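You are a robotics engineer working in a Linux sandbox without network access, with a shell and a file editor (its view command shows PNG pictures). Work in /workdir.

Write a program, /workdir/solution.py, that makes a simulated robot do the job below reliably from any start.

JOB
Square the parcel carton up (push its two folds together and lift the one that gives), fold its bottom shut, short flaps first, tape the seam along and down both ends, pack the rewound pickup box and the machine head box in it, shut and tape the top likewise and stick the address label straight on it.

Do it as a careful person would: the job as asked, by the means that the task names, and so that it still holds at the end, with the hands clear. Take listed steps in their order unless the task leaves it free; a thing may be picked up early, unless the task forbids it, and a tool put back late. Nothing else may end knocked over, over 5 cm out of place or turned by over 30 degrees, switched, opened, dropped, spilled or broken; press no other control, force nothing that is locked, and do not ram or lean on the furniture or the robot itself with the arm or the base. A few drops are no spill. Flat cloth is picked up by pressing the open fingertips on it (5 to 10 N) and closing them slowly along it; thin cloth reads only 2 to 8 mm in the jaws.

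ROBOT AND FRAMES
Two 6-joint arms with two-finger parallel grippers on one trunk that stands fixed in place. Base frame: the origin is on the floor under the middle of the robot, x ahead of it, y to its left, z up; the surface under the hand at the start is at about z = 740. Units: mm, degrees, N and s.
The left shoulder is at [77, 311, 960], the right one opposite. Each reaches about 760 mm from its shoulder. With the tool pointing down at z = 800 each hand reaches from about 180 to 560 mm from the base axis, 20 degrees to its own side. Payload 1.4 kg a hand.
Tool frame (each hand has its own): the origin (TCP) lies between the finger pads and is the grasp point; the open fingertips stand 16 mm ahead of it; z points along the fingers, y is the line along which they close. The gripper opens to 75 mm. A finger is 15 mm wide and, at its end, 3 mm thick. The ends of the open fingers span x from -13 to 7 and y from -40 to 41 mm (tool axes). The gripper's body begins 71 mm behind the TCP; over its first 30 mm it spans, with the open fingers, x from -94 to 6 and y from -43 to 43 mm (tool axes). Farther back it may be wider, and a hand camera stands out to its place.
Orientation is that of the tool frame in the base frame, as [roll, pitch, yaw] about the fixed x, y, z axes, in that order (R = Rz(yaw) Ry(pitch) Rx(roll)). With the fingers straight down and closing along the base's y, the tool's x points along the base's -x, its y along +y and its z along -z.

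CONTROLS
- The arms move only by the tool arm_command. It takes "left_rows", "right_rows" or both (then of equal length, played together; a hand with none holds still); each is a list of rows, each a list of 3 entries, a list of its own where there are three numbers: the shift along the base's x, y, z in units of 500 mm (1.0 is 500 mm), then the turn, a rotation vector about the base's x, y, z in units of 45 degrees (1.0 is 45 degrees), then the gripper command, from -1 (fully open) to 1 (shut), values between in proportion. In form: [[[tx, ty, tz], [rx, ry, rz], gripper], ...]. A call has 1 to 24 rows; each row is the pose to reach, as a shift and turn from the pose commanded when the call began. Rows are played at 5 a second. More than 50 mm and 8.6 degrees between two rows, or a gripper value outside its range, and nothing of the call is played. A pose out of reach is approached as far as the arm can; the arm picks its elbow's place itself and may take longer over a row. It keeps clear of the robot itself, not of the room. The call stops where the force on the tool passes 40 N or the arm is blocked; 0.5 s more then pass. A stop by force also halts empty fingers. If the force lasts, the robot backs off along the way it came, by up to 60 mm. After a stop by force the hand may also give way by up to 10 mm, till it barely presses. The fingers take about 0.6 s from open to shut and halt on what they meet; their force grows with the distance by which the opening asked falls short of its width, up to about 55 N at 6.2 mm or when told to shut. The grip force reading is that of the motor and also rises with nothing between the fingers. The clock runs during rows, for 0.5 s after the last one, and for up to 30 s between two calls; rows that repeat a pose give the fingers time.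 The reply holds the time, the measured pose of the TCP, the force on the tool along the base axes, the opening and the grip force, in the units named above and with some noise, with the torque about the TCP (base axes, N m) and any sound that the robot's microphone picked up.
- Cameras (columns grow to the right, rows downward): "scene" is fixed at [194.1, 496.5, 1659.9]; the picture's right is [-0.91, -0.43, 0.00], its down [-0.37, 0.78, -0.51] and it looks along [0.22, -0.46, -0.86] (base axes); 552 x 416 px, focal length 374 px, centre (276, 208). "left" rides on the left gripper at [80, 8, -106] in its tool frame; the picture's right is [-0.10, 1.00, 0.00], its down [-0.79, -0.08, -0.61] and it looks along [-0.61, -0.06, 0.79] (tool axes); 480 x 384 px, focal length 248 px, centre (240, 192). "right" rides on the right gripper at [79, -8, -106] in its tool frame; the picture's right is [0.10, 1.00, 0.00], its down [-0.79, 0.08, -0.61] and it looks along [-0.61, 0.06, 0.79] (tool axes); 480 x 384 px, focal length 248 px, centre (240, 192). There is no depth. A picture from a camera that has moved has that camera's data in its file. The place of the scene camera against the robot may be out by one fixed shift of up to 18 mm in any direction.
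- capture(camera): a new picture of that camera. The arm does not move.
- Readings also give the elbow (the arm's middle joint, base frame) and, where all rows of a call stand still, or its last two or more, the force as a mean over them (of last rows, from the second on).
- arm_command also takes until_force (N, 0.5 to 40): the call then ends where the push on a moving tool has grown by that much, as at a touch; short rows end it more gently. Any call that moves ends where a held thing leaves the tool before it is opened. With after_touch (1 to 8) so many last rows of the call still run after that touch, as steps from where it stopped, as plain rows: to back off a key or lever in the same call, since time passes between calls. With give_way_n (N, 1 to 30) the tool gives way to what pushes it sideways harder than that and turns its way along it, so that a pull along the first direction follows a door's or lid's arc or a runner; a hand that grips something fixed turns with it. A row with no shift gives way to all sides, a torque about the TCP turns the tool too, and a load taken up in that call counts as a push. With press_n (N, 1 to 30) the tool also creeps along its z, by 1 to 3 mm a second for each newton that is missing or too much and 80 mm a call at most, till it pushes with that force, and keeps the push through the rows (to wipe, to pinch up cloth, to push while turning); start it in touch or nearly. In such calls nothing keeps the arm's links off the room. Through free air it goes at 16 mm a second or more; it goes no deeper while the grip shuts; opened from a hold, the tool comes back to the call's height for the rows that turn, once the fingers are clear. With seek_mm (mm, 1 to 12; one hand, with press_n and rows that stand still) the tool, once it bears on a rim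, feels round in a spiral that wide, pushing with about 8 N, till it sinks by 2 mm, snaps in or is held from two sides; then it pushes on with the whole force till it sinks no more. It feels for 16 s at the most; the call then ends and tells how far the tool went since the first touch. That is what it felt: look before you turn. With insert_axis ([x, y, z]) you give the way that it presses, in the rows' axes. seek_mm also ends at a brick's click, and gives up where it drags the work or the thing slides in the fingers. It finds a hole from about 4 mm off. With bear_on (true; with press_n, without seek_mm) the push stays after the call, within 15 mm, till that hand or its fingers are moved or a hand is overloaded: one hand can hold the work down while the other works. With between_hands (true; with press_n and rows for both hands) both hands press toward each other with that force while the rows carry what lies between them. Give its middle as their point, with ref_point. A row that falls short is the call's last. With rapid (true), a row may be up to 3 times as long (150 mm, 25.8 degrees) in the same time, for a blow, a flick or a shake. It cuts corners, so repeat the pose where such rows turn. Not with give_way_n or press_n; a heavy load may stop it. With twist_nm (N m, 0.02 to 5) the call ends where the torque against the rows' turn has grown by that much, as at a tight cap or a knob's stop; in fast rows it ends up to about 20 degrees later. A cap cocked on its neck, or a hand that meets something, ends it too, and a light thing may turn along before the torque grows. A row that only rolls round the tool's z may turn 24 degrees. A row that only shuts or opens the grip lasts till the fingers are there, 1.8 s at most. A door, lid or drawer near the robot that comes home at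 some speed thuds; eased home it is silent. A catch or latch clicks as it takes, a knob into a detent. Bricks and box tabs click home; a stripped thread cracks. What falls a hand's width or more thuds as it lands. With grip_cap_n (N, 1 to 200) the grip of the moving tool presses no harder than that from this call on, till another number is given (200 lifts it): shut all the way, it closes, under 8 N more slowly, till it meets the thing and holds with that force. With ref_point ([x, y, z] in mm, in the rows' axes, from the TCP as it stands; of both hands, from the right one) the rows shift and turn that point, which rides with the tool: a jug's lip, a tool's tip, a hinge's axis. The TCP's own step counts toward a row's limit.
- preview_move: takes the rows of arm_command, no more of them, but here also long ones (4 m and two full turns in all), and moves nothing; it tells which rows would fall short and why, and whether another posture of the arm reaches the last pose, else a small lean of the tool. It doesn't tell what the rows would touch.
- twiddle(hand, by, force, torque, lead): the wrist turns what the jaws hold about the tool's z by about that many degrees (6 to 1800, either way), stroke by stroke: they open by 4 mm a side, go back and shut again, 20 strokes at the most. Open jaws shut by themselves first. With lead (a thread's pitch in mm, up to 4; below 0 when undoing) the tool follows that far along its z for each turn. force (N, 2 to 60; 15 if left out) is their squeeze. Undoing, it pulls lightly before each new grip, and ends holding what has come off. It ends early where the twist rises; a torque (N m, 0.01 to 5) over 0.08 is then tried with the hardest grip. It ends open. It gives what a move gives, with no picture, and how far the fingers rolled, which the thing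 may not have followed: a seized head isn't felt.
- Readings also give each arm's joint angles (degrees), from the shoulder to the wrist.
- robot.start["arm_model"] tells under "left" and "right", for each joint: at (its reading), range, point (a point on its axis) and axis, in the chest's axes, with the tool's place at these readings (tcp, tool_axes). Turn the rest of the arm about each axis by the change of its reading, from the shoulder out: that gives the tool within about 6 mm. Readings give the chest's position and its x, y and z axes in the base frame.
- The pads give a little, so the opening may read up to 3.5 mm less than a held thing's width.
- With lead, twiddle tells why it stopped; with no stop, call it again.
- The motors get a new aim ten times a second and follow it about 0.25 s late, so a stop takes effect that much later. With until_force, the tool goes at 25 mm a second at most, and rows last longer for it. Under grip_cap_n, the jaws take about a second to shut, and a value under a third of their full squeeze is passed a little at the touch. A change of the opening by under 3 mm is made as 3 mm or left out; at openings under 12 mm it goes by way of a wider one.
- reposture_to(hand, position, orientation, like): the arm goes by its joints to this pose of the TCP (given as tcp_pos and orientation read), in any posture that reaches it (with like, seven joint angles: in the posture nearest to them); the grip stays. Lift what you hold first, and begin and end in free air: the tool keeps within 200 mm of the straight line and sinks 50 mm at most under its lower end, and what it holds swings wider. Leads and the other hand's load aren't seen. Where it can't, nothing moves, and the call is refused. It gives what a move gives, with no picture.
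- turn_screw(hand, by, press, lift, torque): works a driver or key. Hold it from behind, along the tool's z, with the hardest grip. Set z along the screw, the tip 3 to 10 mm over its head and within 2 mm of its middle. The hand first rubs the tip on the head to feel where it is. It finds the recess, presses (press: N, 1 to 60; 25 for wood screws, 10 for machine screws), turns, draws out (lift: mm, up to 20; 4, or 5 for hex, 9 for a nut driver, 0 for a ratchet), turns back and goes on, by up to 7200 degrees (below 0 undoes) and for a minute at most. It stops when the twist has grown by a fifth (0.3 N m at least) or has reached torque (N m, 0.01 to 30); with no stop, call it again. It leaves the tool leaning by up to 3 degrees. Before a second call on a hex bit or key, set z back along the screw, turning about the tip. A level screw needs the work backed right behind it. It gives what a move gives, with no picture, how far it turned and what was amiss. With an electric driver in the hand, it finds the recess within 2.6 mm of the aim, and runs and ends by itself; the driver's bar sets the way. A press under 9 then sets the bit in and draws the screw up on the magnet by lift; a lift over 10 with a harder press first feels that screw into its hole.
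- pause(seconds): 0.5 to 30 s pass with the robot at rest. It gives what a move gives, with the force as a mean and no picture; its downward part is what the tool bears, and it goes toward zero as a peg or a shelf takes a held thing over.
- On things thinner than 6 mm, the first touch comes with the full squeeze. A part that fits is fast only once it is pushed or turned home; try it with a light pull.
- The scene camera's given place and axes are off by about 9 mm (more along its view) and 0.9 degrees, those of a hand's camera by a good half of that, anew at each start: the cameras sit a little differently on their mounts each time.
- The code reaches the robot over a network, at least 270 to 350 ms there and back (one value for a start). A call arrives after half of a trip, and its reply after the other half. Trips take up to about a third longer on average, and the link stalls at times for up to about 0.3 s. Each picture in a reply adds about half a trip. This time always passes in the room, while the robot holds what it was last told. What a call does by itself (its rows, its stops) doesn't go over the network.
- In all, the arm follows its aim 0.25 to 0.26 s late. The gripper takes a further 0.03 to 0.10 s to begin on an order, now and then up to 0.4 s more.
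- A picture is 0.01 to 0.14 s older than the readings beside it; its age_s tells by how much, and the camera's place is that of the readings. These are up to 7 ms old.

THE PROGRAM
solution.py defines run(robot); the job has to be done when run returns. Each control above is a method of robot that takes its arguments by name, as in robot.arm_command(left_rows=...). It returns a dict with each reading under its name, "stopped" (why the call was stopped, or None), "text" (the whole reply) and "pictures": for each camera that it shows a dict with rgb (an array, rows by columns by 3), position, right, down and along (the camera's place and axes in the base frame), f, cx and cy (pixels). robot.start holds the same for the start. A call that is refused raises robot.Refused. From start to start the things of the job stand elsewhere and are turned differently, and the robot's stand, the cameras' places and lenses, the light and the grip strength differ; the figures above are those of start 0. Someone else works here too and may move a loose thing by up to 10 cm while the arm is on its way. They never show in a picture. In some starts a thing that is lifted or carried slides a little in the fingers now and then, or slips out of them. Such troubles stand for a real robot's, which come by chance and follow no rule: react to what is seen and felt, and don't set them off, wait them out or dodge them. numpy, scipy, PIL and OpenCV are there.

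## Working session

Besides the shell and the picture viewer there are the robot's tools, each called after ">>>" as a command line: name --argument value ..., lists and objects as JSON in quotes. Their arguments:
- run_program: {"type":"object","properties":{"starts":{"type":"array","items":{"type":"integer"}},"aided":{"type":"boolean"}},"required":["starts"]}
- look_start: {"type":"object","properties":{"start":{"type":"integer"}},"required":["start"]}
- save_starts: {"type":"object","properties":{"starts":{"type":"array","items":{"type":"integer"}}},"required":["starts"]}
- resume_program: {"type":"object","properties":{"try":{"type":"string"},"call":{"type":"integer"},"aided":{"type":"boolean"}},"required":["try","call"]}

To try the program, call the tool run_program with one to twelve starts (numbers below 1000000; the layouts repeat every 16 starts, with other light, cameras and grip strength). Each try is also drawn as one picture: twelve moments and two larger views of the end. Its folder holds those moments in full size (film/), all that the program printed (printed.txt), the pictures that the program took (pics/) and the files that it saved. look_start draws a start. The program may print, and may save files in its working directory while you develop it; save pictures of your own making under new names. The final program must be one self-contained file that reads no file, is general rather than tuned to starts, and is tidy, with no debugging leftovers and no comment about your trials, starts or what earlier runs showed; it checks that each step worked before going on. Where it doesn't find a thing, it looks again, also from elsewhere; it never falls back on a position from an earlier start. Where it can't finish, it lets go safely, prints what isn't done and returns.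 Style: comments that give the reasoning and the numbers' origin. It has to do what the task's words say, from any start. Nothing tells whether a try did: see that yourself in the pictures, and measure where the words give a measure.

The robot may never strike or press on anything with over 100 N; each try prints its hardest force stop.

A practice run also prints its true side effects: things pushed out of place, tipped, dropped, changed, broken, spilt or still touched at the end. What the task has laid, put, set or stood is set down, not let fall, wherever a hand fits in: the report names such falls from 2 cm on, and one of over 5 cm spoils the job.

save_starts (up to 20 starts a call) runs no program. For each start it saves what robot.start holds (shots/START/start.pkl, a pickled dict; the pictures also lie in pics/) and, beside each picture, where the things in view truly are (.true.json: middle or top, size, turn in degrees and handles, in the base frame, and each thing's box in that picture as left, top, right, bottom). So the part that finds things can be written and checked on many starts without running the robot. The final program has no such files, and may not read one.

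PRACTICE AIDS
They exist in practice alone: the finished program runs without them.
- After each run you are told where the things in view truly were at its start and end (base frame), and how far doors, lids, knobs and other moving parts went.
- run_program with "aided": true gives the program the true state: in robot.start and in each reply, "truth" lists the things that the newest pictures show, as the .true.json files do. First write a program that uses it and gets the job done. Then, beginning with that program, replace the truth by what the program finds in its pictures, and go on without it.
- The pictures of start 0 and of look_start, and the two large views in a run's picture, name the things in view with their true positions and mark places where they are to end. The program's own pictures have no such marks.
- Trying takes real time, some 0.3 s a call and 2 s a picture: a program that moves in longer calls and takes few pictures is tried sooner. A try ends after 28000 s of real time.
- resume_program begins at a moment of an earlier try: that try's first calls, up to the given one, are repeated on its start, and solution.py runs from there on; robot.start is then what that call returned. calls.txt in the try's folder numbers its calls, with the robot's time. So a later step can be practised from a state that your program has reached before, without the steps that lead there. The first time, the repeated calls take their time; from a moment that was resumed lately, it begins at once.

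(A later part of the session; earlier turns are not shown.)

```bash
cd /workdir; cat core.py
```

```text
import functools
import itertools
import re
from collections import namedtuple

import cv2
import numpy as np
from scipy.optimize import least_squares
from scipy.sparse.csgraph import dijkstra
from scipy.spatial.transform import Rotation


# ---------------------------------------------------------------- geometry

def V(*a):
    return np.array(a, float)


X, Y, Z = np.eye(3)
HANDS = ('left', 'right')
OTHER = {'left': 'right', 'right': 'left'}
TABLE = 740.0


def unit(v):
    return np.asarray(v, float) / np.linalg.norm(v)


def sin(deg):
    return np.sin(np.radians(deg))


def cos(deg):
    return np.cos(np.radians(deg))


def exp(turn):
    """Rotation matrix of a rotation vector in degrees."""
    return cv2.Rodrigues(np.radians(turn))[0]


def log(R):
    return np.degrees(Rotation.from_matrix(R).as_rotvec())


def Rz(deg):
    return exp(Z * deg)


def heading(deg):
    return V(cos(deg), sin(deg), 0)


def azimuth(v):
    return np.degrees(np.arctan2(v[1], v[0]))


def wrap(deg, period=360):
    return (deg + period / 2) % period - period / 2


def cross(a, b):
    return V(a[1] * b[2] - a[2] * b[1], a[2] * b[0] - a[0] * b[2], a[0] * b[1] - a[1] * b[0])


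def frame(z, x):
    """Axes with this z, and x as near to the given one as can be."""
    z = unit(z)
    x = unit(x - z * (x @ z))
    return np.array([x, cross(z, x), z]).T


def blend(A, B, t):
    return exp(log(B @ A.T) * t) @ A


DOWN = frame(-Z, -X)


def tool(az, tilt, roll=0):
    """Fingers leaning by tilt from straight down toward az; at roll 0 the camera trails."""
    return Rz(az) @ exp(-Y * tilt) @ DOWN @ Rz(roll)


Box = namedtuple('Box', 'c R size')


def box_distance(P, box):
    d = np.abs((P - box.c) @ box.R) - np.asarray(box.size) / 2
    return np.linalg.norm(np.maximum(d, 0), axis=-1) + np.minimum(d.max(-1), 0)


# ---------------------------------------------------------------- the arms

# Link lengths and joint ranges as robot.start["arm_model"] gives them.
BASE = {'left': V(60, 300, 960), 'right': V(60, -300, 960)}
UPPER, FORE, WRIST, CRANK = 264.0, 252.2, 74.0, 13.76
HAND = V(44, 0, 166.3)
Q_MIN, Q_MAX = V(-140, -88, 2, -88, -88, -118), V(140, 118, 175, 88, 88, 118)
# Each joint is a spring (N m/rad): torque reading over deflection.
STIFFNESS = V(80, 80, 80, 10, 10, 10)
TIP = V(0, 0, 16)


def ik(hand, p, R):
    """Joint angles, least margin to a limit (degrees) and points along the links; takes stacks."""
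    W = p - R @ HAND - BASE[hand]
    a = np.arctan2(W[..., 1], W[..., 0])
    ca, sa = np.cos(a), np.sin(a)

    def in_plane(v):
        return ca * v[..., 0] + sa * v[..., 1], ca * v[..., 1] - sa * v[..., 0], v[..., 2]

    def point(r, z):
        return BASE[hand] + np.stack([(20 + r) * ca, (20 + r) * sa, z], -1)

    zx, zy, zz = in_plane(R[..., 2])
    xx, xy, xz = in_plane(R[..., 0])
    yaw, pitch = np.arcsin(np.clip(zy, -1, 1)), np.arctan2(-zz, zx)
    cp, sp = np.cos(pitch), np.sin(pitch)
    roll = np.arctan2(np.cos(yaw) * xy - np.sin(yaw) * (xx * cp - xz * sp), -xx * sp - xz * cp)
    r, z = np.hypot(W[..., 0], W[..., 1]) - 20 - WRIST * cp, W[..., 2] + WRIST * sp
    d = np.hypot(r, z)
    bend = np.arccos(np.clip((d * d - UPPER ** 2 - FORE ** 2) / (2 * UPPER * FORE), -1, 1))
    j2 = np.arctan2(r, z) - np.arctan2(FORE * np.sin(bend), UPPER + FORE * np.cos(bend))
    j3 = bend + np.radians(CRANK)
    q = np.degrees(np.stack([a, j2, j3, pitch + np.pi / 2 - j2 - j3, yaw, roll], -1))
    margin = np.minimum(np.minimum(q - Q_MIN, Q_MAX - q).min(-1), (UPPER + FORE - d) / 2)
    elbow, wrist, last = point(UPPER * np.sin(j2), UPPER * np.cos(j2)), point(r, z), W + BASE[hand]
    motor = last + 55 * np.stack([sp * ca, sp * sa, cp], -1)
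    links = np.stack([elbow, .67 * elbow + .33 * wrist, .33 * elbow + .67 * wrist, wrist, last, motor], -2)
    return q, margin, links


def fk(hand, q):
    """TCP and axes at these joint angles; takes stacks."""
    a, j2, j3, j4, yaw, roll = np.moveaxis(q, -1, 0)[..., None]
    fore, pitch = j2 + j3 - CRANK, j2 + j3 + j4 - 90
    out, side = cos(a) * X + sin(a) * Y, cos(a) * Y - sin(a) * X
    ahead, below = cos(pitch) * out - sin(pitch) * Z, -sin(pitch) * out - cos(pitch) * Z
    last = (BASE[hand] + out * (20 + UPPER * sin(j2) + FORE * sin(fore))
            + Z * (UPPER * cos(j2) + FORE * cos(fore)) + WRIST * ahead)
    z, y = cos(yaw) * ahead + sin(yaw) * side, cos(yaw) * side - sin(yaw) * ahead
    x = cos(roll) * below + sin(roll) * y
    R = np.stack([x, np.cross(z, x), z], -1)
    return last + R @ HAND, R


def jacobian(hand, q):
    """Rows: the TCP's shift (m) and turn (rad) for one radian of each joint."""
    p, R = fk(hand, q)
    A, pitch = Rz(q[0]), q[1] + q[2] + q[3] - 90
    shoulder = BASE[hand] + 20 * A[:, 0]
    elbow = shoulder + A @ V(sin(q[1]), 0, cos(q[1])) * UPPER
    last = p - R @ HAND
    wrist = last - A @ V(cos(pitch), 0, -sin(pitch)) * WRIST
    axes = np.array([Z, A[:, 1], A[:, 1], A[:, 1], A @ V(sin(pitch), 0, cos(pitch)), R[:, 2]])
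    points = np.array([BASE[hand], shoulder, elbow, wrist, last, last])
    return np.vstack([np.cross(axes, p - points).T / 1000, axes.T])


def wrench(force, arm=0 * Z):
    """Force (N) and torque (N m) about the TCP, for a force that acts arm (mm) away from it."""
    return np.concatenate([force, cross(arm, force) / 1000])


@functools.lru_cache(None)
def hand_points(hand, opening):
    """Balls (middles in tool axes, radii) that cover the fin-shaped fingers, body and camera."""
    balls = []
    for side in (-1, 1):
        for z, x0, x1, thick in [(15, -7, 6, 3), (0, -17, 7, 4), (-18, -32, 8, 7), (-38, -50, 10, 14),
                                 (-50, -68, 11, 18), (-60, -92, 12, 21), (-70, -92, 12, 21)]:
            for x in np.linspace(x0, x1, 2 + int((x1 - x0) / 30)):
                balls += [(x, side * opening / 2, z, 0), (x, side * (opening / 2 + thick), z, 0)]
    balls += [(x, y, z, 0) for x in (-90, -44, 6) for y in (-43, 0, 43) for z in (-71, -85)]
    balls += [(-44, 0, -105, 30), (-44, 0, -135, 30), (-72, 0, -95, 18), (10, 0, -110, 8),
              (45, 0, -110, 8), (82, 8 if hand == 'left' else -8, -108, 18)]
    balls = np.array(balls, float)
    return balls[:, :3], balls[:, 3]


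def arm_balls(hand, p, R, opening):
    """Balls that cover hand and arm at these poses, their radii, and the joint margin."""
    _, margin, links = ik(hand, p, R)
    P, radii = hand_points(hand, opening)
    P = p[..., None, :] + P @ np.swapaxes(R, -1, -2)
    return np.concatenate([P, links], -2), np.r_[radii, 45, 38, 38, 42, 35, 36], margin


# The robot's own platform and mast, measured in the scene camera's pictures.
BODY = [Box(V(40, 0, 873), np.eye(3), (250, 850, 50)), Box(V(-40, 0, 1300), np.eye(3), (70, 70, 850)),
        *[Box(base - Z * 25, np.eye(3), (130, 130, 110)) for base in BASE.values()]]


def clearance(P, radii, boxes, floor=TABLE):
    """Least distance of each set of balls from the table and the boxes."""
    d = (P[..., 2] - radii).min(-1) - floor
    for box in boxes:
        d = np.minimum(d, (box_distance(P, box) - radii).min(-1))
    return d


def arm_boxes(hand, p, R, opening):
    """The arm as an obstacle for the other one."""
    links = ik(hand, p, R)[2]
    boxes = [Box(p + R @ V(*c), R, size) for c, size in
             [((-5, 0, -4), (26, opening + 12, 40)), ((-21, 0, -34), (62, opening + 28, 22)),
              ((-41, 0, -58), (104, opening + 42, 28)), ((-44, 0, -85), (100, 86, 30)),
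              ((-44, 0, -135), (64, 64, 70)), ((50, 0, -108), (100, 44, 36))]]
    for a, b in (BASE[hand], links[0]), (links[0], links[3]), (links[3], links[4]), (links[4], links[5]):
        boxes.append(Box((a + b) / 2, frame(b - a, V(.3, .5, .8)), (76, 76, np.linalg.norm(b - a) + 60)))
    return boxes


def find_route(hand, start, goal, opening, boxes, held=None):
    """Joint angles along a free way between two postures, or None. A roadmap is searched, and
    only the legs of the shortest way are checked. Near its ends the way may be as tight as they are."""
    def room(q):
        p, R = fk(hand, q)
        P, radii, margin = arm_balls(hand, p, R, opening)
        if held is not None:
            P = np.concatenate([P, p[:, None] + held[0] @ np.swapaxes(R, 1, 2)], 1)
            radii = np.r_[radii, held[1]]
        return np.where(margin > min(3, tightest), clearance(P, radii, boxes), -99), p

    def leg(a, b):
        return a + (b - a) * np.linspace(0, 1, 2 + int(np.abs(b - a) @ lever / 22))[:, None]

    def free(q):
        d, p = room(q)
        near = [e - 2 + .25 * np.linalg.norm(p - at, axis=1) for e, at in zip(ends, places)]
        return d >= np.minimum(wanted, np.minimum(*near))

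    lever = V(8, 8, 7, 4, 3, 2)  # about the mm that the hand moves for a degree of each joint
    tightest = min(ik(hand, *fk(hand, q))[1] for q in (start, goal)) - 1
    ends, places = room(np.array([start, goal]))
    random = np.random.default_rng(0)
    for count, wanted in (0, 25), (100, 25), (100, 12), (400, 12), (400, 5):
        nodes = [start, goal]
        for q in start, goal:
            p, R = fk(hand, q)
            for back, up in itertools.product((0, 40, 90), (0, 40, 90, 160)):
                nodes.append(ik(hand, p - R[:, 2] * back + Z * up, R)[0])
        for share in np.linspace(0, 1, 5 if count else 0):
            q = start + (goal - start) * share
            p, R = fk(hand, q)
            for nearer, up in itertools.product((0, 50, 110, 180), (0, 30, 70, 130, 200)):
                nodes.append(ik(hand, p - heading(q[0]) * nearer + Z * up, R)[0])
        t = random.random((count, 1))
        around = start + (goal - start) * t + random.normal(size=(count, 6)) * V(18, 18, 22, 22, 20, 25)
        nodes = np.vstack([nodes, around + V(0, -12, -5, 0, 0, 0)])
        keep = free(nodes) & (nodes > Q_MIN).all(1) & (nodes < Q_MAX).all(1)
        keep[:2] = True
        nodes = nodes[keep]
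        cost = np.linalg.norm((nodes[:, None] - nodes) * lever, axis=2) + 40
        checked = set()
        for _ in range(40 + count // 2):
            length, before = dijkstra(cost, indices=0, return_predecessors=True)
            if not np.isfinite(length[1]):
                break
            route = [1]
            while route[0]:
                route.insert(0, before[route[0]])
            for i, j in zip(route, route[1:]):
                if (i, j) not in checked and not free(leg(nodes[i], nodes[j])).all():
                    cost[i, j] = cost[j, i] = 0
                    break
                checked.add((i, j))
            else:
                return np.vstack([leg(nodes[i], nodes[j])[1:] for i, j in zip(route, route[1:])])
    return None


# A wanted state of a hand: TCP, axes, opening (mm) and the wrench that it is to exert.
Way = namedtuple('Way', 'p R opening push', defaults=(None,) * 4)
FREE = np.zeros(6)


def fill(last, way):
    """What a way leaves out stays as it was."""
    return Way(*(a if b is None else b for a, b in zip(last, way)))


class Arms:
    """Plays wanted poses on the robot. The joints are springs, so a push or a carried weight
    is made by commanding each joint beyond its wanted angle by torque / stiffness."""

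    stretch = .06

    def __init__(self, robot):
        self.robot, self.reply, self.sounds = robot, robot.start, []
        self.load = {h: (0.0, 0 * Z) for h in HANDS}
        self.sent = {h: self.pose(h) for h in HANDS}
        self.want = {h: Way(*self.pose(h), 75, FREE) for h in HANDS}

    def call(self, name, **args):
        reply = getattr(self.robot, name)(**args)
        if 'left_tcp_pos' in reply:
            self.reply = reply
        self.sounds += re.findall(r'\w+', ' '.join(re.findall(r'heard:(.*)', reply['text'])))
        return reply

    def heard(self, sound):
        """How often this sound has come since it was last asked for."""
        count = self.sounds.count(sound)
        self.sounds = [other for other in self.sounds if other != sound]
        return count

    def pose(self, hand):
        R = Rotation.from_euler('xyz', self.reply[hand + '_orientation'], degrees=True).as_matrix()
        return np.array(self.reply[hand + '_tcp_pos'], float), R

    def opening(self, hand):
        return self.reply[hand + '_opening']

    def weight(self, hand, R):
        newtons, middle = self.load[hand]
        return wrench(newtons * Z, R @ middle)

    def command(self, hand, way):
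        q = ik(hand, way.p, way.R)[0]
        J = jacobian(hand, q)
        bend = J.T @ (way.push + self.weight(hand, way.R)) / STIFFNESS
        # The robot calls an arm blocked once its command lies some 75 mm from it.
        bend *= self.stretch / max(self.stretch, np.linalg.norm(J[:3] @ bend))
        return fk(hand, np.clip(q + np.degrees(bend), Q_MIN + 1, Q_MAX - 1))

    def line(self, hand, ways, step=35, turn=7, start=None):
        """Rows along straight lines through these ways; what a way leaves out stays as it was."""
        rows, last = [], start or self.want[hand]
        for way in ways:
            way = fill(last, way)
            spin = log(way.R @ last.R.T)
            n = int(np.ceil(max(1, np.linalg.norm(way.p - last.p) / step, np.linalg.norm(spin) / turn,
                                np.linalg.norm(way.push[:3] - last.push[:3]) / 2.5)))
            for t in np.arange(1, n + 1) / n:
                rows.append(Way(last.p + (way.p - last.p) * t, exp(spin * t) @ last.R, way.opening,
                                last.push + (way.push - last.push) * t))
            last = way
        return rows

    def play(self, paths, **options):
        """Plays rows for one hand or both together; returns why it was stopped, or None."""
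        paths = {h: list(itertools.accumulate(rows, fill, initial=self.want[h]))[1:] for h, rows in paths.items()}
        n = max(len(rows) for rows in paths.values())
        steps, last = [], dict(self.sent)
        for i in range(n):
            ways = {h: rows[min(i, len(rows) - 1)] for h, rows in paths.items()}
            poses = {h: self.command(h, way) for h, way in ways.items()}
            parts = int(np.ceil(max(max(1, np.linalg.norm(p - last[h][0]) / 48,
                                        np.linalg.norm(log(R @ last[h][1].T)) / 8.3)
                                    for h, (p, R) in poses.items())))
            for t in np.arange(1, parts + 1) / parts:
                steps.append({h: (last[h][0] + (p - last[h][0]) * t, blend(last[h][1], R, t), ways[h])
                              for h, (p, R) in poses.items()})
            last.update(poses)
        for i in range(0, len(steps), 24):
            chunk = steps[i:i + 24]
            rows = {h + '_rows': self.rows(h, [(*s[h][:2], s[h][2].opening) for s in chunk]) for h in paths}
            reply = self.call('arm_command', **rows, **options)
            for h in paths:
                self.sent[h], self.want[h] = chunk[-1][h][:2], chunk[-1][h][2]
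            if reply['stopped'] or 'as far as the arm can' in reply['text']:
                self.recover(paths)
                return reply['stopped'] or 'out of reach'
        return None

    def rows(self, hand, poses):
        p0, R0 = self.sent[hand]
        return [[((p - p0) / 500).tolist(), (log(R @ R0.T) / 45).tolist(), float(np.clip(1 - opening / 37.5, -1, 1))]
                for p, R, opening in poses]

    def reaches(self, hand, ways, then=()):
        """Asks the robot whether its own guard would let the hand take these ways, and then the other
        hand those. Three rows lead there, and don't count."""
        commands = [self.command(hand, fill(self.want[hand], way)) for way in ways[:12]]
        start, goal = ik(hand, *self.sent[hand])[0], ik(hand, *commands[0])[0]
        poses = {hand: list(zip(*fk(hand, start + (goal - start) * V(.25, .5, .75)[:, None]))) + commands}
        if then:
            other = OTHER[hand]
            poses[other] = [self.sent[other]] * len(poses[hand]) + [self.command(other, way) for way in then]
            poses[hand] += commands[-1:] * len(then)
        try:
            reply = self.call('preview_move', **{h + '_rows': self.rows(h, [(*c, 0) for c in poses[h]]) for h in poses})
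        except self.robot.Refused:
            return True
        return all(int(row) <= 3 for row in re.findall(r"row (\d+): the arm would meet", reply['text']))

    def recover(self, hands):
        """After a stop the commanded pose isn't told, so it is set anew to where the hand is."""
        for h in hands:
            p, R = self.pose(h)
            self.sent[h], self.want[h] = (p, R), Way(p, R, self.want[h].opening, FREE)
            try:
                self.call('reposture_to', hand=h, position=self.reply[h + '_tcp_pos'],
                          orientation=self.reply[h + '_orientation'], like=self.reply[h + '_joint angles'])
            except self.robot.Refused:
                # The motors' torque then shows it roughly.
                q = ik(h, p, R)[0]
                felt = np.r_[self.reply[h + '_contact_force'], self.reply[h + '_torque']]
                self.sent[h] = fk(h, q - np.degrees(jacobian(h, q).T @ felt / STIFFNESS))

    def move(self, hand, *ways, step=35, turn=7, **options):
        return self.play({hand: self.line(hand, ways, step, turn)}, **options)

    def move_both(self, left, right, step=35, turn=7):
        return self.play({'left': self.line('left', left, step, turn),
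                          'right': self.line('right', right, step, turn)})

    def shift(self, hand, by, **options):
        return self.move(hand, Way(self.want[hand].p + by), **options)

    def grip(self, hand, opening, **options):
        way = self.want[hand]._replace(opening=opening)
        return self.play({hand: [way] * 3}, **options)

    def error(self, hand):
        """How far the hand is from where it is wanted: shift (mm) and turn (degrees)."""
        (p, R), want = self.pose(hand), self.want[hand]
        return p - want.p, log(R @ want.R.T)

    def exerted(self, hand, point=TIP):
        """The force (N) that the hand exerts at this point of the tool, from the springs' deflection."""
        p, R = self.pose(hand)
        q = ik(hand, p, R)[0]
        J = jacobian(hand, q)
        torque = STIFFNESS * np.radians(ik(hand, *self.sent[hand])[0] - q) - J.T @ self.weight(hand, R)
        A = J.T @ np.array([wrench(e, R @ point) for e in np.eye(3)]).T
        friction = V(.8, .8, .8, .15, .15, .15)
        return np.linalg.lstsq(A / friction[:, None], torque / friction, rcond=None)[0]
```

```bash
cd /workdir; sed -n 1,440p job.py
```

```text
from core import *


# ---------------------------------------------------------------- the things

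# Carton: half the distances between the walls' middle planes, half the walls' height, a flap.
HALF = V(111.75, 76.75, 50.5)
FLAP, CARD = 76.0, 3.5
SIDES = {'left': X, 'right': -X, 'near': Y, 'far': -Y}
# From the walls' middle down to the table: on the open flaps, and on the shut bottom.
ON_FLAPS, ON_BOTTOM = HALF[2] + FLAP, HALF[2] + CARD


class Carton(namedtuple('Carton', 'c R foot skew')):
    """Middle of the walls and axes: x along the seam to the left, z out of the end being worked on.
    Skew is the sine of the angle by which the walls are out of square."""

    def at(self, x, y, z):
        return self.c + self.R @ V(x + y * self.skew, y, z)

    def top(self, x, y, z=0):
        return self.at(x, y, ON_BOTTOM - 1 + z)

    def flap(self, side, angle):
        """Middle of the hinge and axes: y out of the outer face, z up the flap. 90 degrees is shut."""
        n = SIDES[side]
        hinge = n * HALF + Z * (HALF[2] - 4 * abs(n[0]))  # the short flaps fold under the long ones
        up, out = Z * cos(angle) - n * sin(angle), n * cos(angle) + Z * sin(angle)
        return self.at(*hinge), self.R @ np.array([cross(out, up), out, up]).T

    def flap_box(self, side, angle):
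        hinge, F = self.flap(side, angle)
        return Box(hinge + F[:, 2] * FLAP / 2, F, (144 if SIDES[side][0] else 214, 12, FLAP))

    def walls(self):
        return [Box(self.at(*(n * (HALF + 4) + Z * (HALF[2] - self.foot) / 2)), self.R,
                    V(227, 157, HALF[2] + self.foot) * (1 - abs(n)) + 12 * abs(n)) for n in SIDES.values()]

    def block(self, flaps=FLAP):
        height = self.foot + HALF[2] + flaps
        return Box(self.at(0, 0, height / 2 - self.foot), self.R, (227 + 157 * abs(self.skew), 157, height))

    def pinch(self, side, angle, along, skew, sign, opening=0):
        """A grip on a long flap's faces, 20 mm from its edge."""
        hinge, F = self.flap(side, angle)
        z = self.R[:, 0] * sin(skew) - F[:, 2] * cos(skew)
        return Way(hinge + F[:, 2] * (FLAP - 20) + self.R[:, 0] * along, frame(z, sign * cross(F[:, 1], z)),
                   opening, FREE)


def tipped(edge, az, tilt, foot, skew):
    """The carton on its way from lying (0) to standing (90), about the edge that it rolls over."""
    R = exp(heading(az) * (tilt - 90)) @ Rz(az)
    return Carton(edge - Carton(0, R, foot, skew).at(0, HALF[1] + CARD / 2, -foot), R, foot, skew)


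def tube(flat, angle):
    """What the carton takes up as it lies on its front wall (x to the right), its side walls at this angle."""
    shift, height = 150 * cos(angle), 150 * sin(angle) + 7
    return [Box(flat.p + flat.R @ V(shift / 2, 0, height / 2), flat.R, (227 + abs(shift), 2 * ON_FLAPS, height))]


# The gun's frame lies in its roller: x from the handle to the nose, y toward the roll, z along the axle.
GUN_PARTS = [((-107, 60, 0), (110, 110, 58)), ((-30, 12, 0), (84, 50, 58)), ((-231, 34.5, 0), (128, 22, 32))]
GUN_BALLS = np.array([(-285, 34.5, 0, 20), (-250, 34.5, 0, 20), (-107, 60, 0, 58), (-50, 15, 0, 32), (0, 0, 0, 28)])
GUN_WEIGHT, GUN_MIDDLE, ROLLER = 4.4, V(-115, 50, 0), 11.0
BOX_WEIGHT = 2.0
GOODS = {'rewound pickup box': V(110, 52, 40), 'machine head box': V(125, 50, 35)}
LABEL = V(114, 76, 0)

Pose = namedtuple('Pose', 'p R')


def within(frame_, inner):
    return Pose(frame_.p + frame_.R @ inner.p, frame_.R @ inner.R)


def inverse(pose):
    return Pose(-pose.p @ pose.R, pose.R.T)


def gun_boxes(gun):
    return [Box(gun.p + gun.R @ V(*c), gun.R, size) for c, size in GUN_PARTS]


def handle_grip(lean, along, turn):
    """The hand in the gun's frame, its jaws across the handle."""
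    return Pose(V(along, 34.5, 0), exp(-Y * lean) @ DOWN @ Rz(turn))


CARRYING, TAPING = [handle_grip(lean, -212, 0) for lean in (10, 20, 30)], handle_grip(22, -195, 180)


def box_grip(lean, roll, along, turn, aslant=0):
    """The hand in the frame of a box's top, its jaws across the box."""
    return Pose(heading(turn) * along - Z * 5, exp(X * aslant) @ tool(turn, lean, roll))


# Grips with which the hand, seen from above, is short enough for the carton.
PACKING_GRIPS = [(*grip, turn) for grip in [(16, 180, 0), (30, 0, 15), (38, 0, 22), (45, 0, 28)] for turn in (0, 180)]


def box_of(name, top):
    return Box(top.p - top.R[:, 2] * GOODS[name][2] / 2, top.R, GOODS[name])


def taping(carton, along, up, tilt):
    """The gun with its roller on the seam's line, its handle rising by tilt toward where it goes."""
    t = carton.R[:, 0]
    return Pose(carton.top(along, 0, up), frame(cross(Z, t), -t * cos(tilt) - Z * sin(tilt)))


def at_tip(point, R, force=0 * Z, opening=0, tip=TIP):
    """The way that brings this point of the tool to a place, where it exerts a force."""
    return Way(point - R @ tip, R, opening, wrench(force, R @ tip))


def backed(way, by, opening=None):
    """The same way, drawn back along the fingers."""
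    return Way(way.p - way.R[:, 2] * by, way.R, way.opening if opening is None else opening, FREE)


def raised(way, by, opening=None):
    return Way(way.p + Z * by, way.R, way.opening if opening is None else opening, FREE)


def grown(boxes, by):
    return [Box(b.c, b.R, np.add(b.size, 2 * by)) for b in boxes]


def grid(*axes):
    return list(itertools.product(*axes))


def fold_rise(flat, angle):
    """How far the right fold has swung when the walls stand at this angle; flat, they stand at 2 degrees."""
    return (flat.R[:, 0] * (cos(angle) - 1) + Z * max(sin(angle) - sin(2), 0)) * 150


def fold_way(flat, hand, option, fold, angle, newtons=0, down=0):
    """A fingertip at a fold of the lying carton. The left hand is shut, and leans away from the
    rising wall; the right one has the fold between its fingers."""
    (tilt, skew, _), side = option, 1 if hand == 'left' else -1
    if hand == 'left':
        tilt, opening = np.interp(angle, (45, 90), (tilt, 44)), 0
    else:
        fold, opening = fold + fold_rise(flat, angle), np.interp(angle, (12, 60), (18, 32))
    inward = flat.R[:, 0] * side
    R = tool(azimuth(inward), tilt, -90 * side) @ exp(Y * skew)
    return at_tip(fold, R, inward * newtons - Z * down, opening, V(0, -opening / 2 * np.sign(R[2, 1]), 16))


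def fold_path(flat, hand, angle, *option):
    """The left fingertip is set down 22 mm off its fold, and the right one brings the carton to it."""
    stations = [(-135, angle), (-135, 70), (-135, 100)] if hand == 'left' else [(288, angle), (241, 45), (241, 90), (241, 135)]
    return [fold_way(flat, hand, option, flat.p + flat.R @ V(x, option[2], 5), angle) for x, angle in stations]


def fold_cost(hand, tilt, skew, off):
    return abs(tilt - (24 if hand == 'left' else 32)) / 2 + abs(skew) / 1.5 + abs(off) / 15


def pushed(flat, point, by, tip):
    """Where a push leaves the flat carton. Off its middle the inner fingertip alone bears, and turns it;
    the friction is taken to act 115 mm from the middle."""
    middle, R = flat.p + flat.R[:, 0] * 75, flat.R
    for _ in range(4):
        r, u = R @ tip, by / 4
        v = (115 ** 2 * u + r * (r @ u)) / (115 ** 2 + r @ r)
        middle, R = middle + v, Rz(np.degrees(cross(r, v)[2]) / 115 ** 2) @ R
    return Pose(middle - R[:, 0] * 75, R)


SLIPPED, STIFF = 'a fingertip has slipped over its fold', 'the carton has not opened'


class Trouble(Exception):
    """A step didn't work."""


class Moved(Trouble):
    """A thing isn't where it was."""


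class Job(Arms):
    def __init__(self, robot):
        super().__init__(robot)
        self.things = {}  # name: the boxes that it takes up
        self.carries = {h: None for h in HANDS}  # balls round what a hand holds, in its axes
        self.goods = {}
        self.eye = np.array(robot.start['pictures']['scene']['position']) if 'scene' in robot.start['pictures'] else None

    # ------------------------------------------------------------ planning

    def room(self, *skip):
        return BODY + [box for name, boxes in self.things.items() if name not in skip for box in boxes]

    def arm(self, hand, *ways):
        """The arm at these ways, or where it is; the robot's own guard wants 40 mm between the hands."""
        return [box for way in ways or [self.want[hand]] for box in grown(arm_boxes(hand, *way[:3]), 12)]

    def rate(self, hand, paths, boxes, touched=(), held=None):
        """The least of joint margin and clearance along each path. Only the fingertips may come
        near the touched boxes, which are given for all ways of a path at once or for each one."""
        p, R = (np.array([[way[i] for way in path] for path in paths]) for i in (0, 1))
        score = 1.5 * ik(hand, p, R)[1].min(1)
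        able = score > 0
        for k, way in enumerate(paths[0]):
            P, radii, _ = arm_balls(hand, p[able, k], R[able, k], way.opening)
            palm = np.r_[hand_points(hand, 0)[0][:, 2] < -30, [True] * 6]
            near = touched[k] if touched and isinstance(touched[0], list) else touched
            gap = np.minimum(clearance(P, radii, boxes, -1e3), clearance(P[:, palm], radii[palm], near) + 4)
            if held is not None:
                load = p[able, k, None] + held[0] @ np.swapaxes(R[able, k], 1, 2)
                gap = np.minimum(gap, clearance(load, held[1], boxes, -1e3))
            score[able] = np.minimum(score[able], gap)
        return score

    def plan(self, hand, path, options, boxes, touched=(), cost=None, held=None, then=()):
        """The option whose path has the most room; beyond 22 mm (15 degrees) only its cost counts."""
        score = self.rate(hand, [path(*option) for option in options], boxes, touched, held)
        merit = (np.minimum(score, 22) + .02 * np.minimum(score, 50) + 3 * np.minimum(score - 4, 0)
                 - [cost(*option) if cost else 0 for option in options])
        ranked = np.argsort(-merit)[:8]
        best = next((i for i in ranked if self.reaches(hand, path(*options[i]), then)), ranked[0])
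        self.planned(hand, path, options[best], score[best])
        return options[best]

    def planned(self, hand, path, option, score):
        if score < -6:
            raise Trouble(f'the {hand} hand finds no room for {path.__name__}')

    def go(self, hand, way, *skip):
        """Through free air, round everything that is known."""
        way = fill(self.want[hand], way)
        for _ in range(3):
            last = self.want[hand]
            ends = [ik(hand, w.p, w.R)[0] for w in (last, way)]
            route = find_route(hand, *ends, max(last.opening, way.opening),
                               self.room(*skip) + self.arm(OTHER[hand]), self.carries[hand])
            if route is None:
                break
            route = np.vstack([route[1:-1:2], route[-1:]])
            if not self.play({hand: [Way(p, R, way.opening, FREE) for p, R in zip(*fk(hand, route))]}):
                return
        raise Trouble(f'the {hand} hand finds no free way')

    def play(self, paths, **options):
        stopped = super().play(paths, **options)
        if stopped and stopped != 'out of reach':
            raise Trouble(stopped)
        return stopped

    def against(self, hand, ways, step=8):
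        """Plays ways while the other hand, which holds the carton, takes up their level force."""
        rows, hold = self.line(hand, ways, step, 5), self.want[OTHER[hand]]
        holds = [hold._replace(push=hold.push + wrench(-w.push[:3] * V(1, 1, 0), (w.p - hold.p) * V(1, 1, 0)))
                 for w in rows]
        stopped = self.play({hand: rows, OTHER[hand]: holds})
        self.want[OTHER[hand]] = hold
        return stopped

    def park(self, hand, *points, ways=()):
        """Takes a hand out of the scene camera's sight of these points, and off these ways of the other one."""
        side, now = 1 if hand == 'left' else -1, ik(hand, *self.want[hand][:2])[0]
        rays = np.array([unit(point - self.eye) for point in points])

        def parking(az, out, up, tilt):
            return [Way(BASE[hand] + heading(side * az) * out + Z * up, tool(side * az, tilt), 75)]

        def cost(*option):
            way = parking(*option)[0]
            P, radii, _ = arm_balls(hand, way.p, way.R, 75)
            gap = np.linalg.norm(np.cross(P[:, None] - self.eye, rays), axis=-1).min(1) - radii
            return np.maximum(40 - gap, 0).sum() / 10 + np.abs(ik(hand, way.p, way.R)[0] - now).max() / 15

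        options = [(az, *rest) for az in range(-10, 81, 10) for rest in [(215, 10, 0), (260, 50, 10)]]
        boxes = self.room() + grown(self.arm(OTHER[hand], *ways), 25)
        self.go(hand, parking(*self.plan(hand, parking, options, boxes, cost=cost))[0])

    def show_fingers(self, hand, point):
        """Holds the shut fingertips at a point, their flat side toward the scene camera."""
        ray = unit(point - self.eye)

        def showing(az, tilt, roll):
            return [at_tip(point, tool(az, tilt, roll))]

        options = [o for o in grid(range(-180, 180, 15), (40, 52, 64, 76), range(-135, 136, 15))
                   if abs(tool(*o)[:, 1] @ ray) > .8]
        option = self.plan(hand, showing, options, self.room() + self.arm(OTHER[hand]),
                           cost=lambda *o: o[1] / 12 + 60 * (1 - abs(tool(*o)[:, 1] @ ray)))
        self.go(hand, showing(*option)[0])

    # ------------------------------------------------------------ squaring up

    def best_pushes(self, *skip):
        """The pushes, two at the most, that bring the flat carton to where its folds are easiest to get at."""
        boxes, origin = self.room('carton', 'board', *skip), Pose(0 * Z, np.eye(3))
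        options = grid((16, 24, 32), (-14, 0, 14), (-30, 0))
        paths = {hand: [fold_path(origin, hand, 2, *option) for option in options] for hand in HANDS}
        costs = {hand: np.array([fold_cost(hand, *option) / 2 for option in options]) for hand in HANDS}
        outline = np.array(grid(np.linspace(-113, 263, 9), np.linspace(-ON_FLAPS, ON_FLAPS, 7), (5,)))

        def gap(flat):
            return clearance(flat.p + outline @ flat.R.T, 0, self.room('carton', *skip), 0)

        def ease(flat):
            merits = []
            for hand in HANDS:
                placed = [[Way(*within(flat, way), way.opening) for way in path] for path in paths[hand]]
                merits.append((np.minimum(self.rate(hand, placed, boxes, self.things['board']), 16) - costs[hand]).max())
            # It must stay on the table, and far enough out to be taken by its near flap later.
            cramped = max(self.edge + 110 - (flat.p + flat.R[:, 0] * 75)[0], 0) / 2 + max(410 - flat.p[0], 0) / 5
            return min(merits) + sum(merits) / 5 - cramped - max(min(gap(self.flat), 25) - gap(flat), 0)

        def pushes(flat):
            for way, half, length in (-Y, ON_FLAPS, 130), (Y, ON_FLAPS, 130), (X, 188, 60):
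                for off in -length, 0, length:
                    edge = -way * half + np.cross(Z, way) * off
                    point, tip = flat.p + flat.R @ (X * 75 + edge), (edge - np.cross(Z, way) * np.sign(off) * 37) * (off != 0)
                    if self.push_plan(point, flat.R @ way * 70, rated=True) > 5:
                        yield from ((point, flat.R @ way * by, tip) for by in (40, 75, 110))

        def tried(before, flat):
            after = [(before + [push], pushed(flat, *push)) for push in pushes(flat)]
            return [(ease(flat) - sum(2.5 + np.linalg.norm(push[1]) / 60 for push in plan), plan, flat) for plan, flat in after]

        plans = [(ease(self.flat), [], self.flat)]
        if plans[0][0] < 15:
            firsts = sorted(tried([], self.flat), key=lambda plan: -plan[0])
            plans += firsts + [plan for _, *first in firsts[:5] for plan in tried(*first)]
        return max(plans, key=lambda plan: plan[0])

    def push_plan(self, edge, by, rated=False):
        """Ways that set both open fingertips behind an edge and push it along."""
        out, low = -unit(by), edge[2] < TABLE + 10

        def pushing(tilt, roll):
            return [at_tip(edge + out * gap + Z * up, tool(azimuth(out), tilt, roll), -Z * newtons * low, 75)
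                    for gap, up, newtons in [(28, 40, 0), (28, 4, 0), (26, 0, 2), (by @ out, 0, 1), (20 + by @ out, 40, 0)]]

        # The fin must not be what meets the edge.
        options = grid(range(0, 41, 8), (0,)) + grid(range(0 if low else -32, 41, 8)[:6 if low else 1], (180,))
        around = self.room('carton', 'board'), self.things['board']
        if rated:
            return self.rate('right', [pushing(*option)[1:4:2] for option in options], *around).max()
        return pushing(*self.plan('right', pushing, options, *around, lambda tilt, roll: abs(tilt - 8) / 8))

    def push(self, edge, by):
        ways = self.push_plan(edge, by)
        self.go('right', ways[0])
        self.confirm('carton')
        self.move('right', *ways, step=12)

    def square_up(self):
        # The right fingertip has to meet the flat carton's upper layer, which is 3.5 mm thick.
        above = 10
        for _ in range(7):
            for _ in range(3 * (self.angle < 12)):
                plan = self.best_pushes()[1]
                if not plan:
                    break
                self.push(*plan[0][:2])
                self.flat = pushed(self.flat, *plan[0])
                self.find_flat()
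            try:
                self.push_open(above)
            except Trouble as trouble:
                self.note(f'closing trouble {trouble}')
                above += {SLIPPED: -1.2, STIFF: 1.4}.get(str(trouble), 0)
                for hand in HANDS:
                    self.move(hand, Way(self.pose(hand)[0], push=FREE))
                    self.move(hand, backed(raised(self.want[hand], 25), 25), step=15)
            self.stretch = .06
            self.find_flat()
            if self.angle > 78:
                self.carton = tipped(self.flat.p + self.flat.R[:, 1] * ON_FLAPS, azimuth(-self.flat.R[:, 0]), 0,
                                     ON_FLAPS, cos(self.angle))
                return
        raise Trouble('the carton is not squared up')

    def push_open(self, above):
        """Pushes the folds together and lifts the right one, which gives."""
        right, first = self.flat.R[:, 0], self.angle
        inward, option, fold = {'left': right, 'right': -right}, {}, {}
        for hand in HANDS:
            def pushing(*option):
                return fold_path(self.flat, hand, first, *option)

            option[hand] = self.plan(hand, pushing, grid(range(12, 41, 4), range(-18, 19, 6), (-30, -15, 0, 15)),
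                                     self.room('carton', 'board'), self.things['board'], functools.partial(fold_cost, hand))
            way = pushing(*option[hand])[0]
            fold[hand] = way.p - fold_way(self.flat, hand, option[hand], 0 * Z, first).p
            self.go(hand, raised(way, 45))
        self.confirm('carton')

        def both(*stages, step=8):
            """Stages: the walls' angle, the push, and how hard the right hand bears down."""
            self.move_both(*[[fold_way(self.flat, h, option[h], fold[h], angle, newtons, down if h == 'right' else 4)
                              for angle, newtons, down in stages] for h in HANDS], step=step)

        def tips():
            ends = {h: self.pose(h)[0] + self.pose(h)[1] @ V(0, -self.want[h].opening / 2 * np.sign(self.want[h].R[2, 1]), 16)
                    for h in HANDS}
            return {'left': ends['left'], 'right': ends['right'] - fold_rise(self.flat, first)}

        def width():
            return np.linalg.norm(tips()['right'] - tips()['left'])

        def level():
            fold['right'][2] += .7 * (height - tips()['right'][2])

        # The left fingertip stands on the table, against the lower layer. The right one has to meet the
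        # upper layer, 9 to 12 mm up: only so has the push a lever, of 5 mm, on the creases.
        flat = first < 12
        both((first, 0, 0))
        for h in HANDS:
            fold[h][2] = TABLE - 2
        both((first, 0, 4 * flat))
        self.note(f'closing {tips()["left"][2]:.0f} {tips()["right"][2]:.0f}')
        fold = tips()
        height = fold['right'][2] = fold['right'][2] + flat * (above - 3 * sin(option['right'][0]))
        both((first, 0, 0), (first, 0, 0))
        # A push made before both tips touch would swing the right one up over the card.
        for step in 14, 12, 10, 8, 8, 8, 8, 8, 8:
            before = width()
            level()
            fold['right'] += inward['right'] * step
            both((first, 0, 0), step=4)
            if before - width() < step / 2 and width() < 395:
                break
        self.note(f'closing {width():.0f} {tips()["right"][2] - height:.1f}')
        self.stretch = .1
        for newtons in (4, 8, 13, 17, 20) if flat else (3,):
            if newtons < 10:
                level()
            for h, tip in tips().items():
                fold[h] += inward[h] * ((tip - fold[h]) @ inward[h] + 2 * (newtons < 15))
            both((first, newtons, 0), (first, newtons, 0))
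            self.note(f'closing {newtons} {width():.0f} {tips()["right"][2] - height:.1f}')
```

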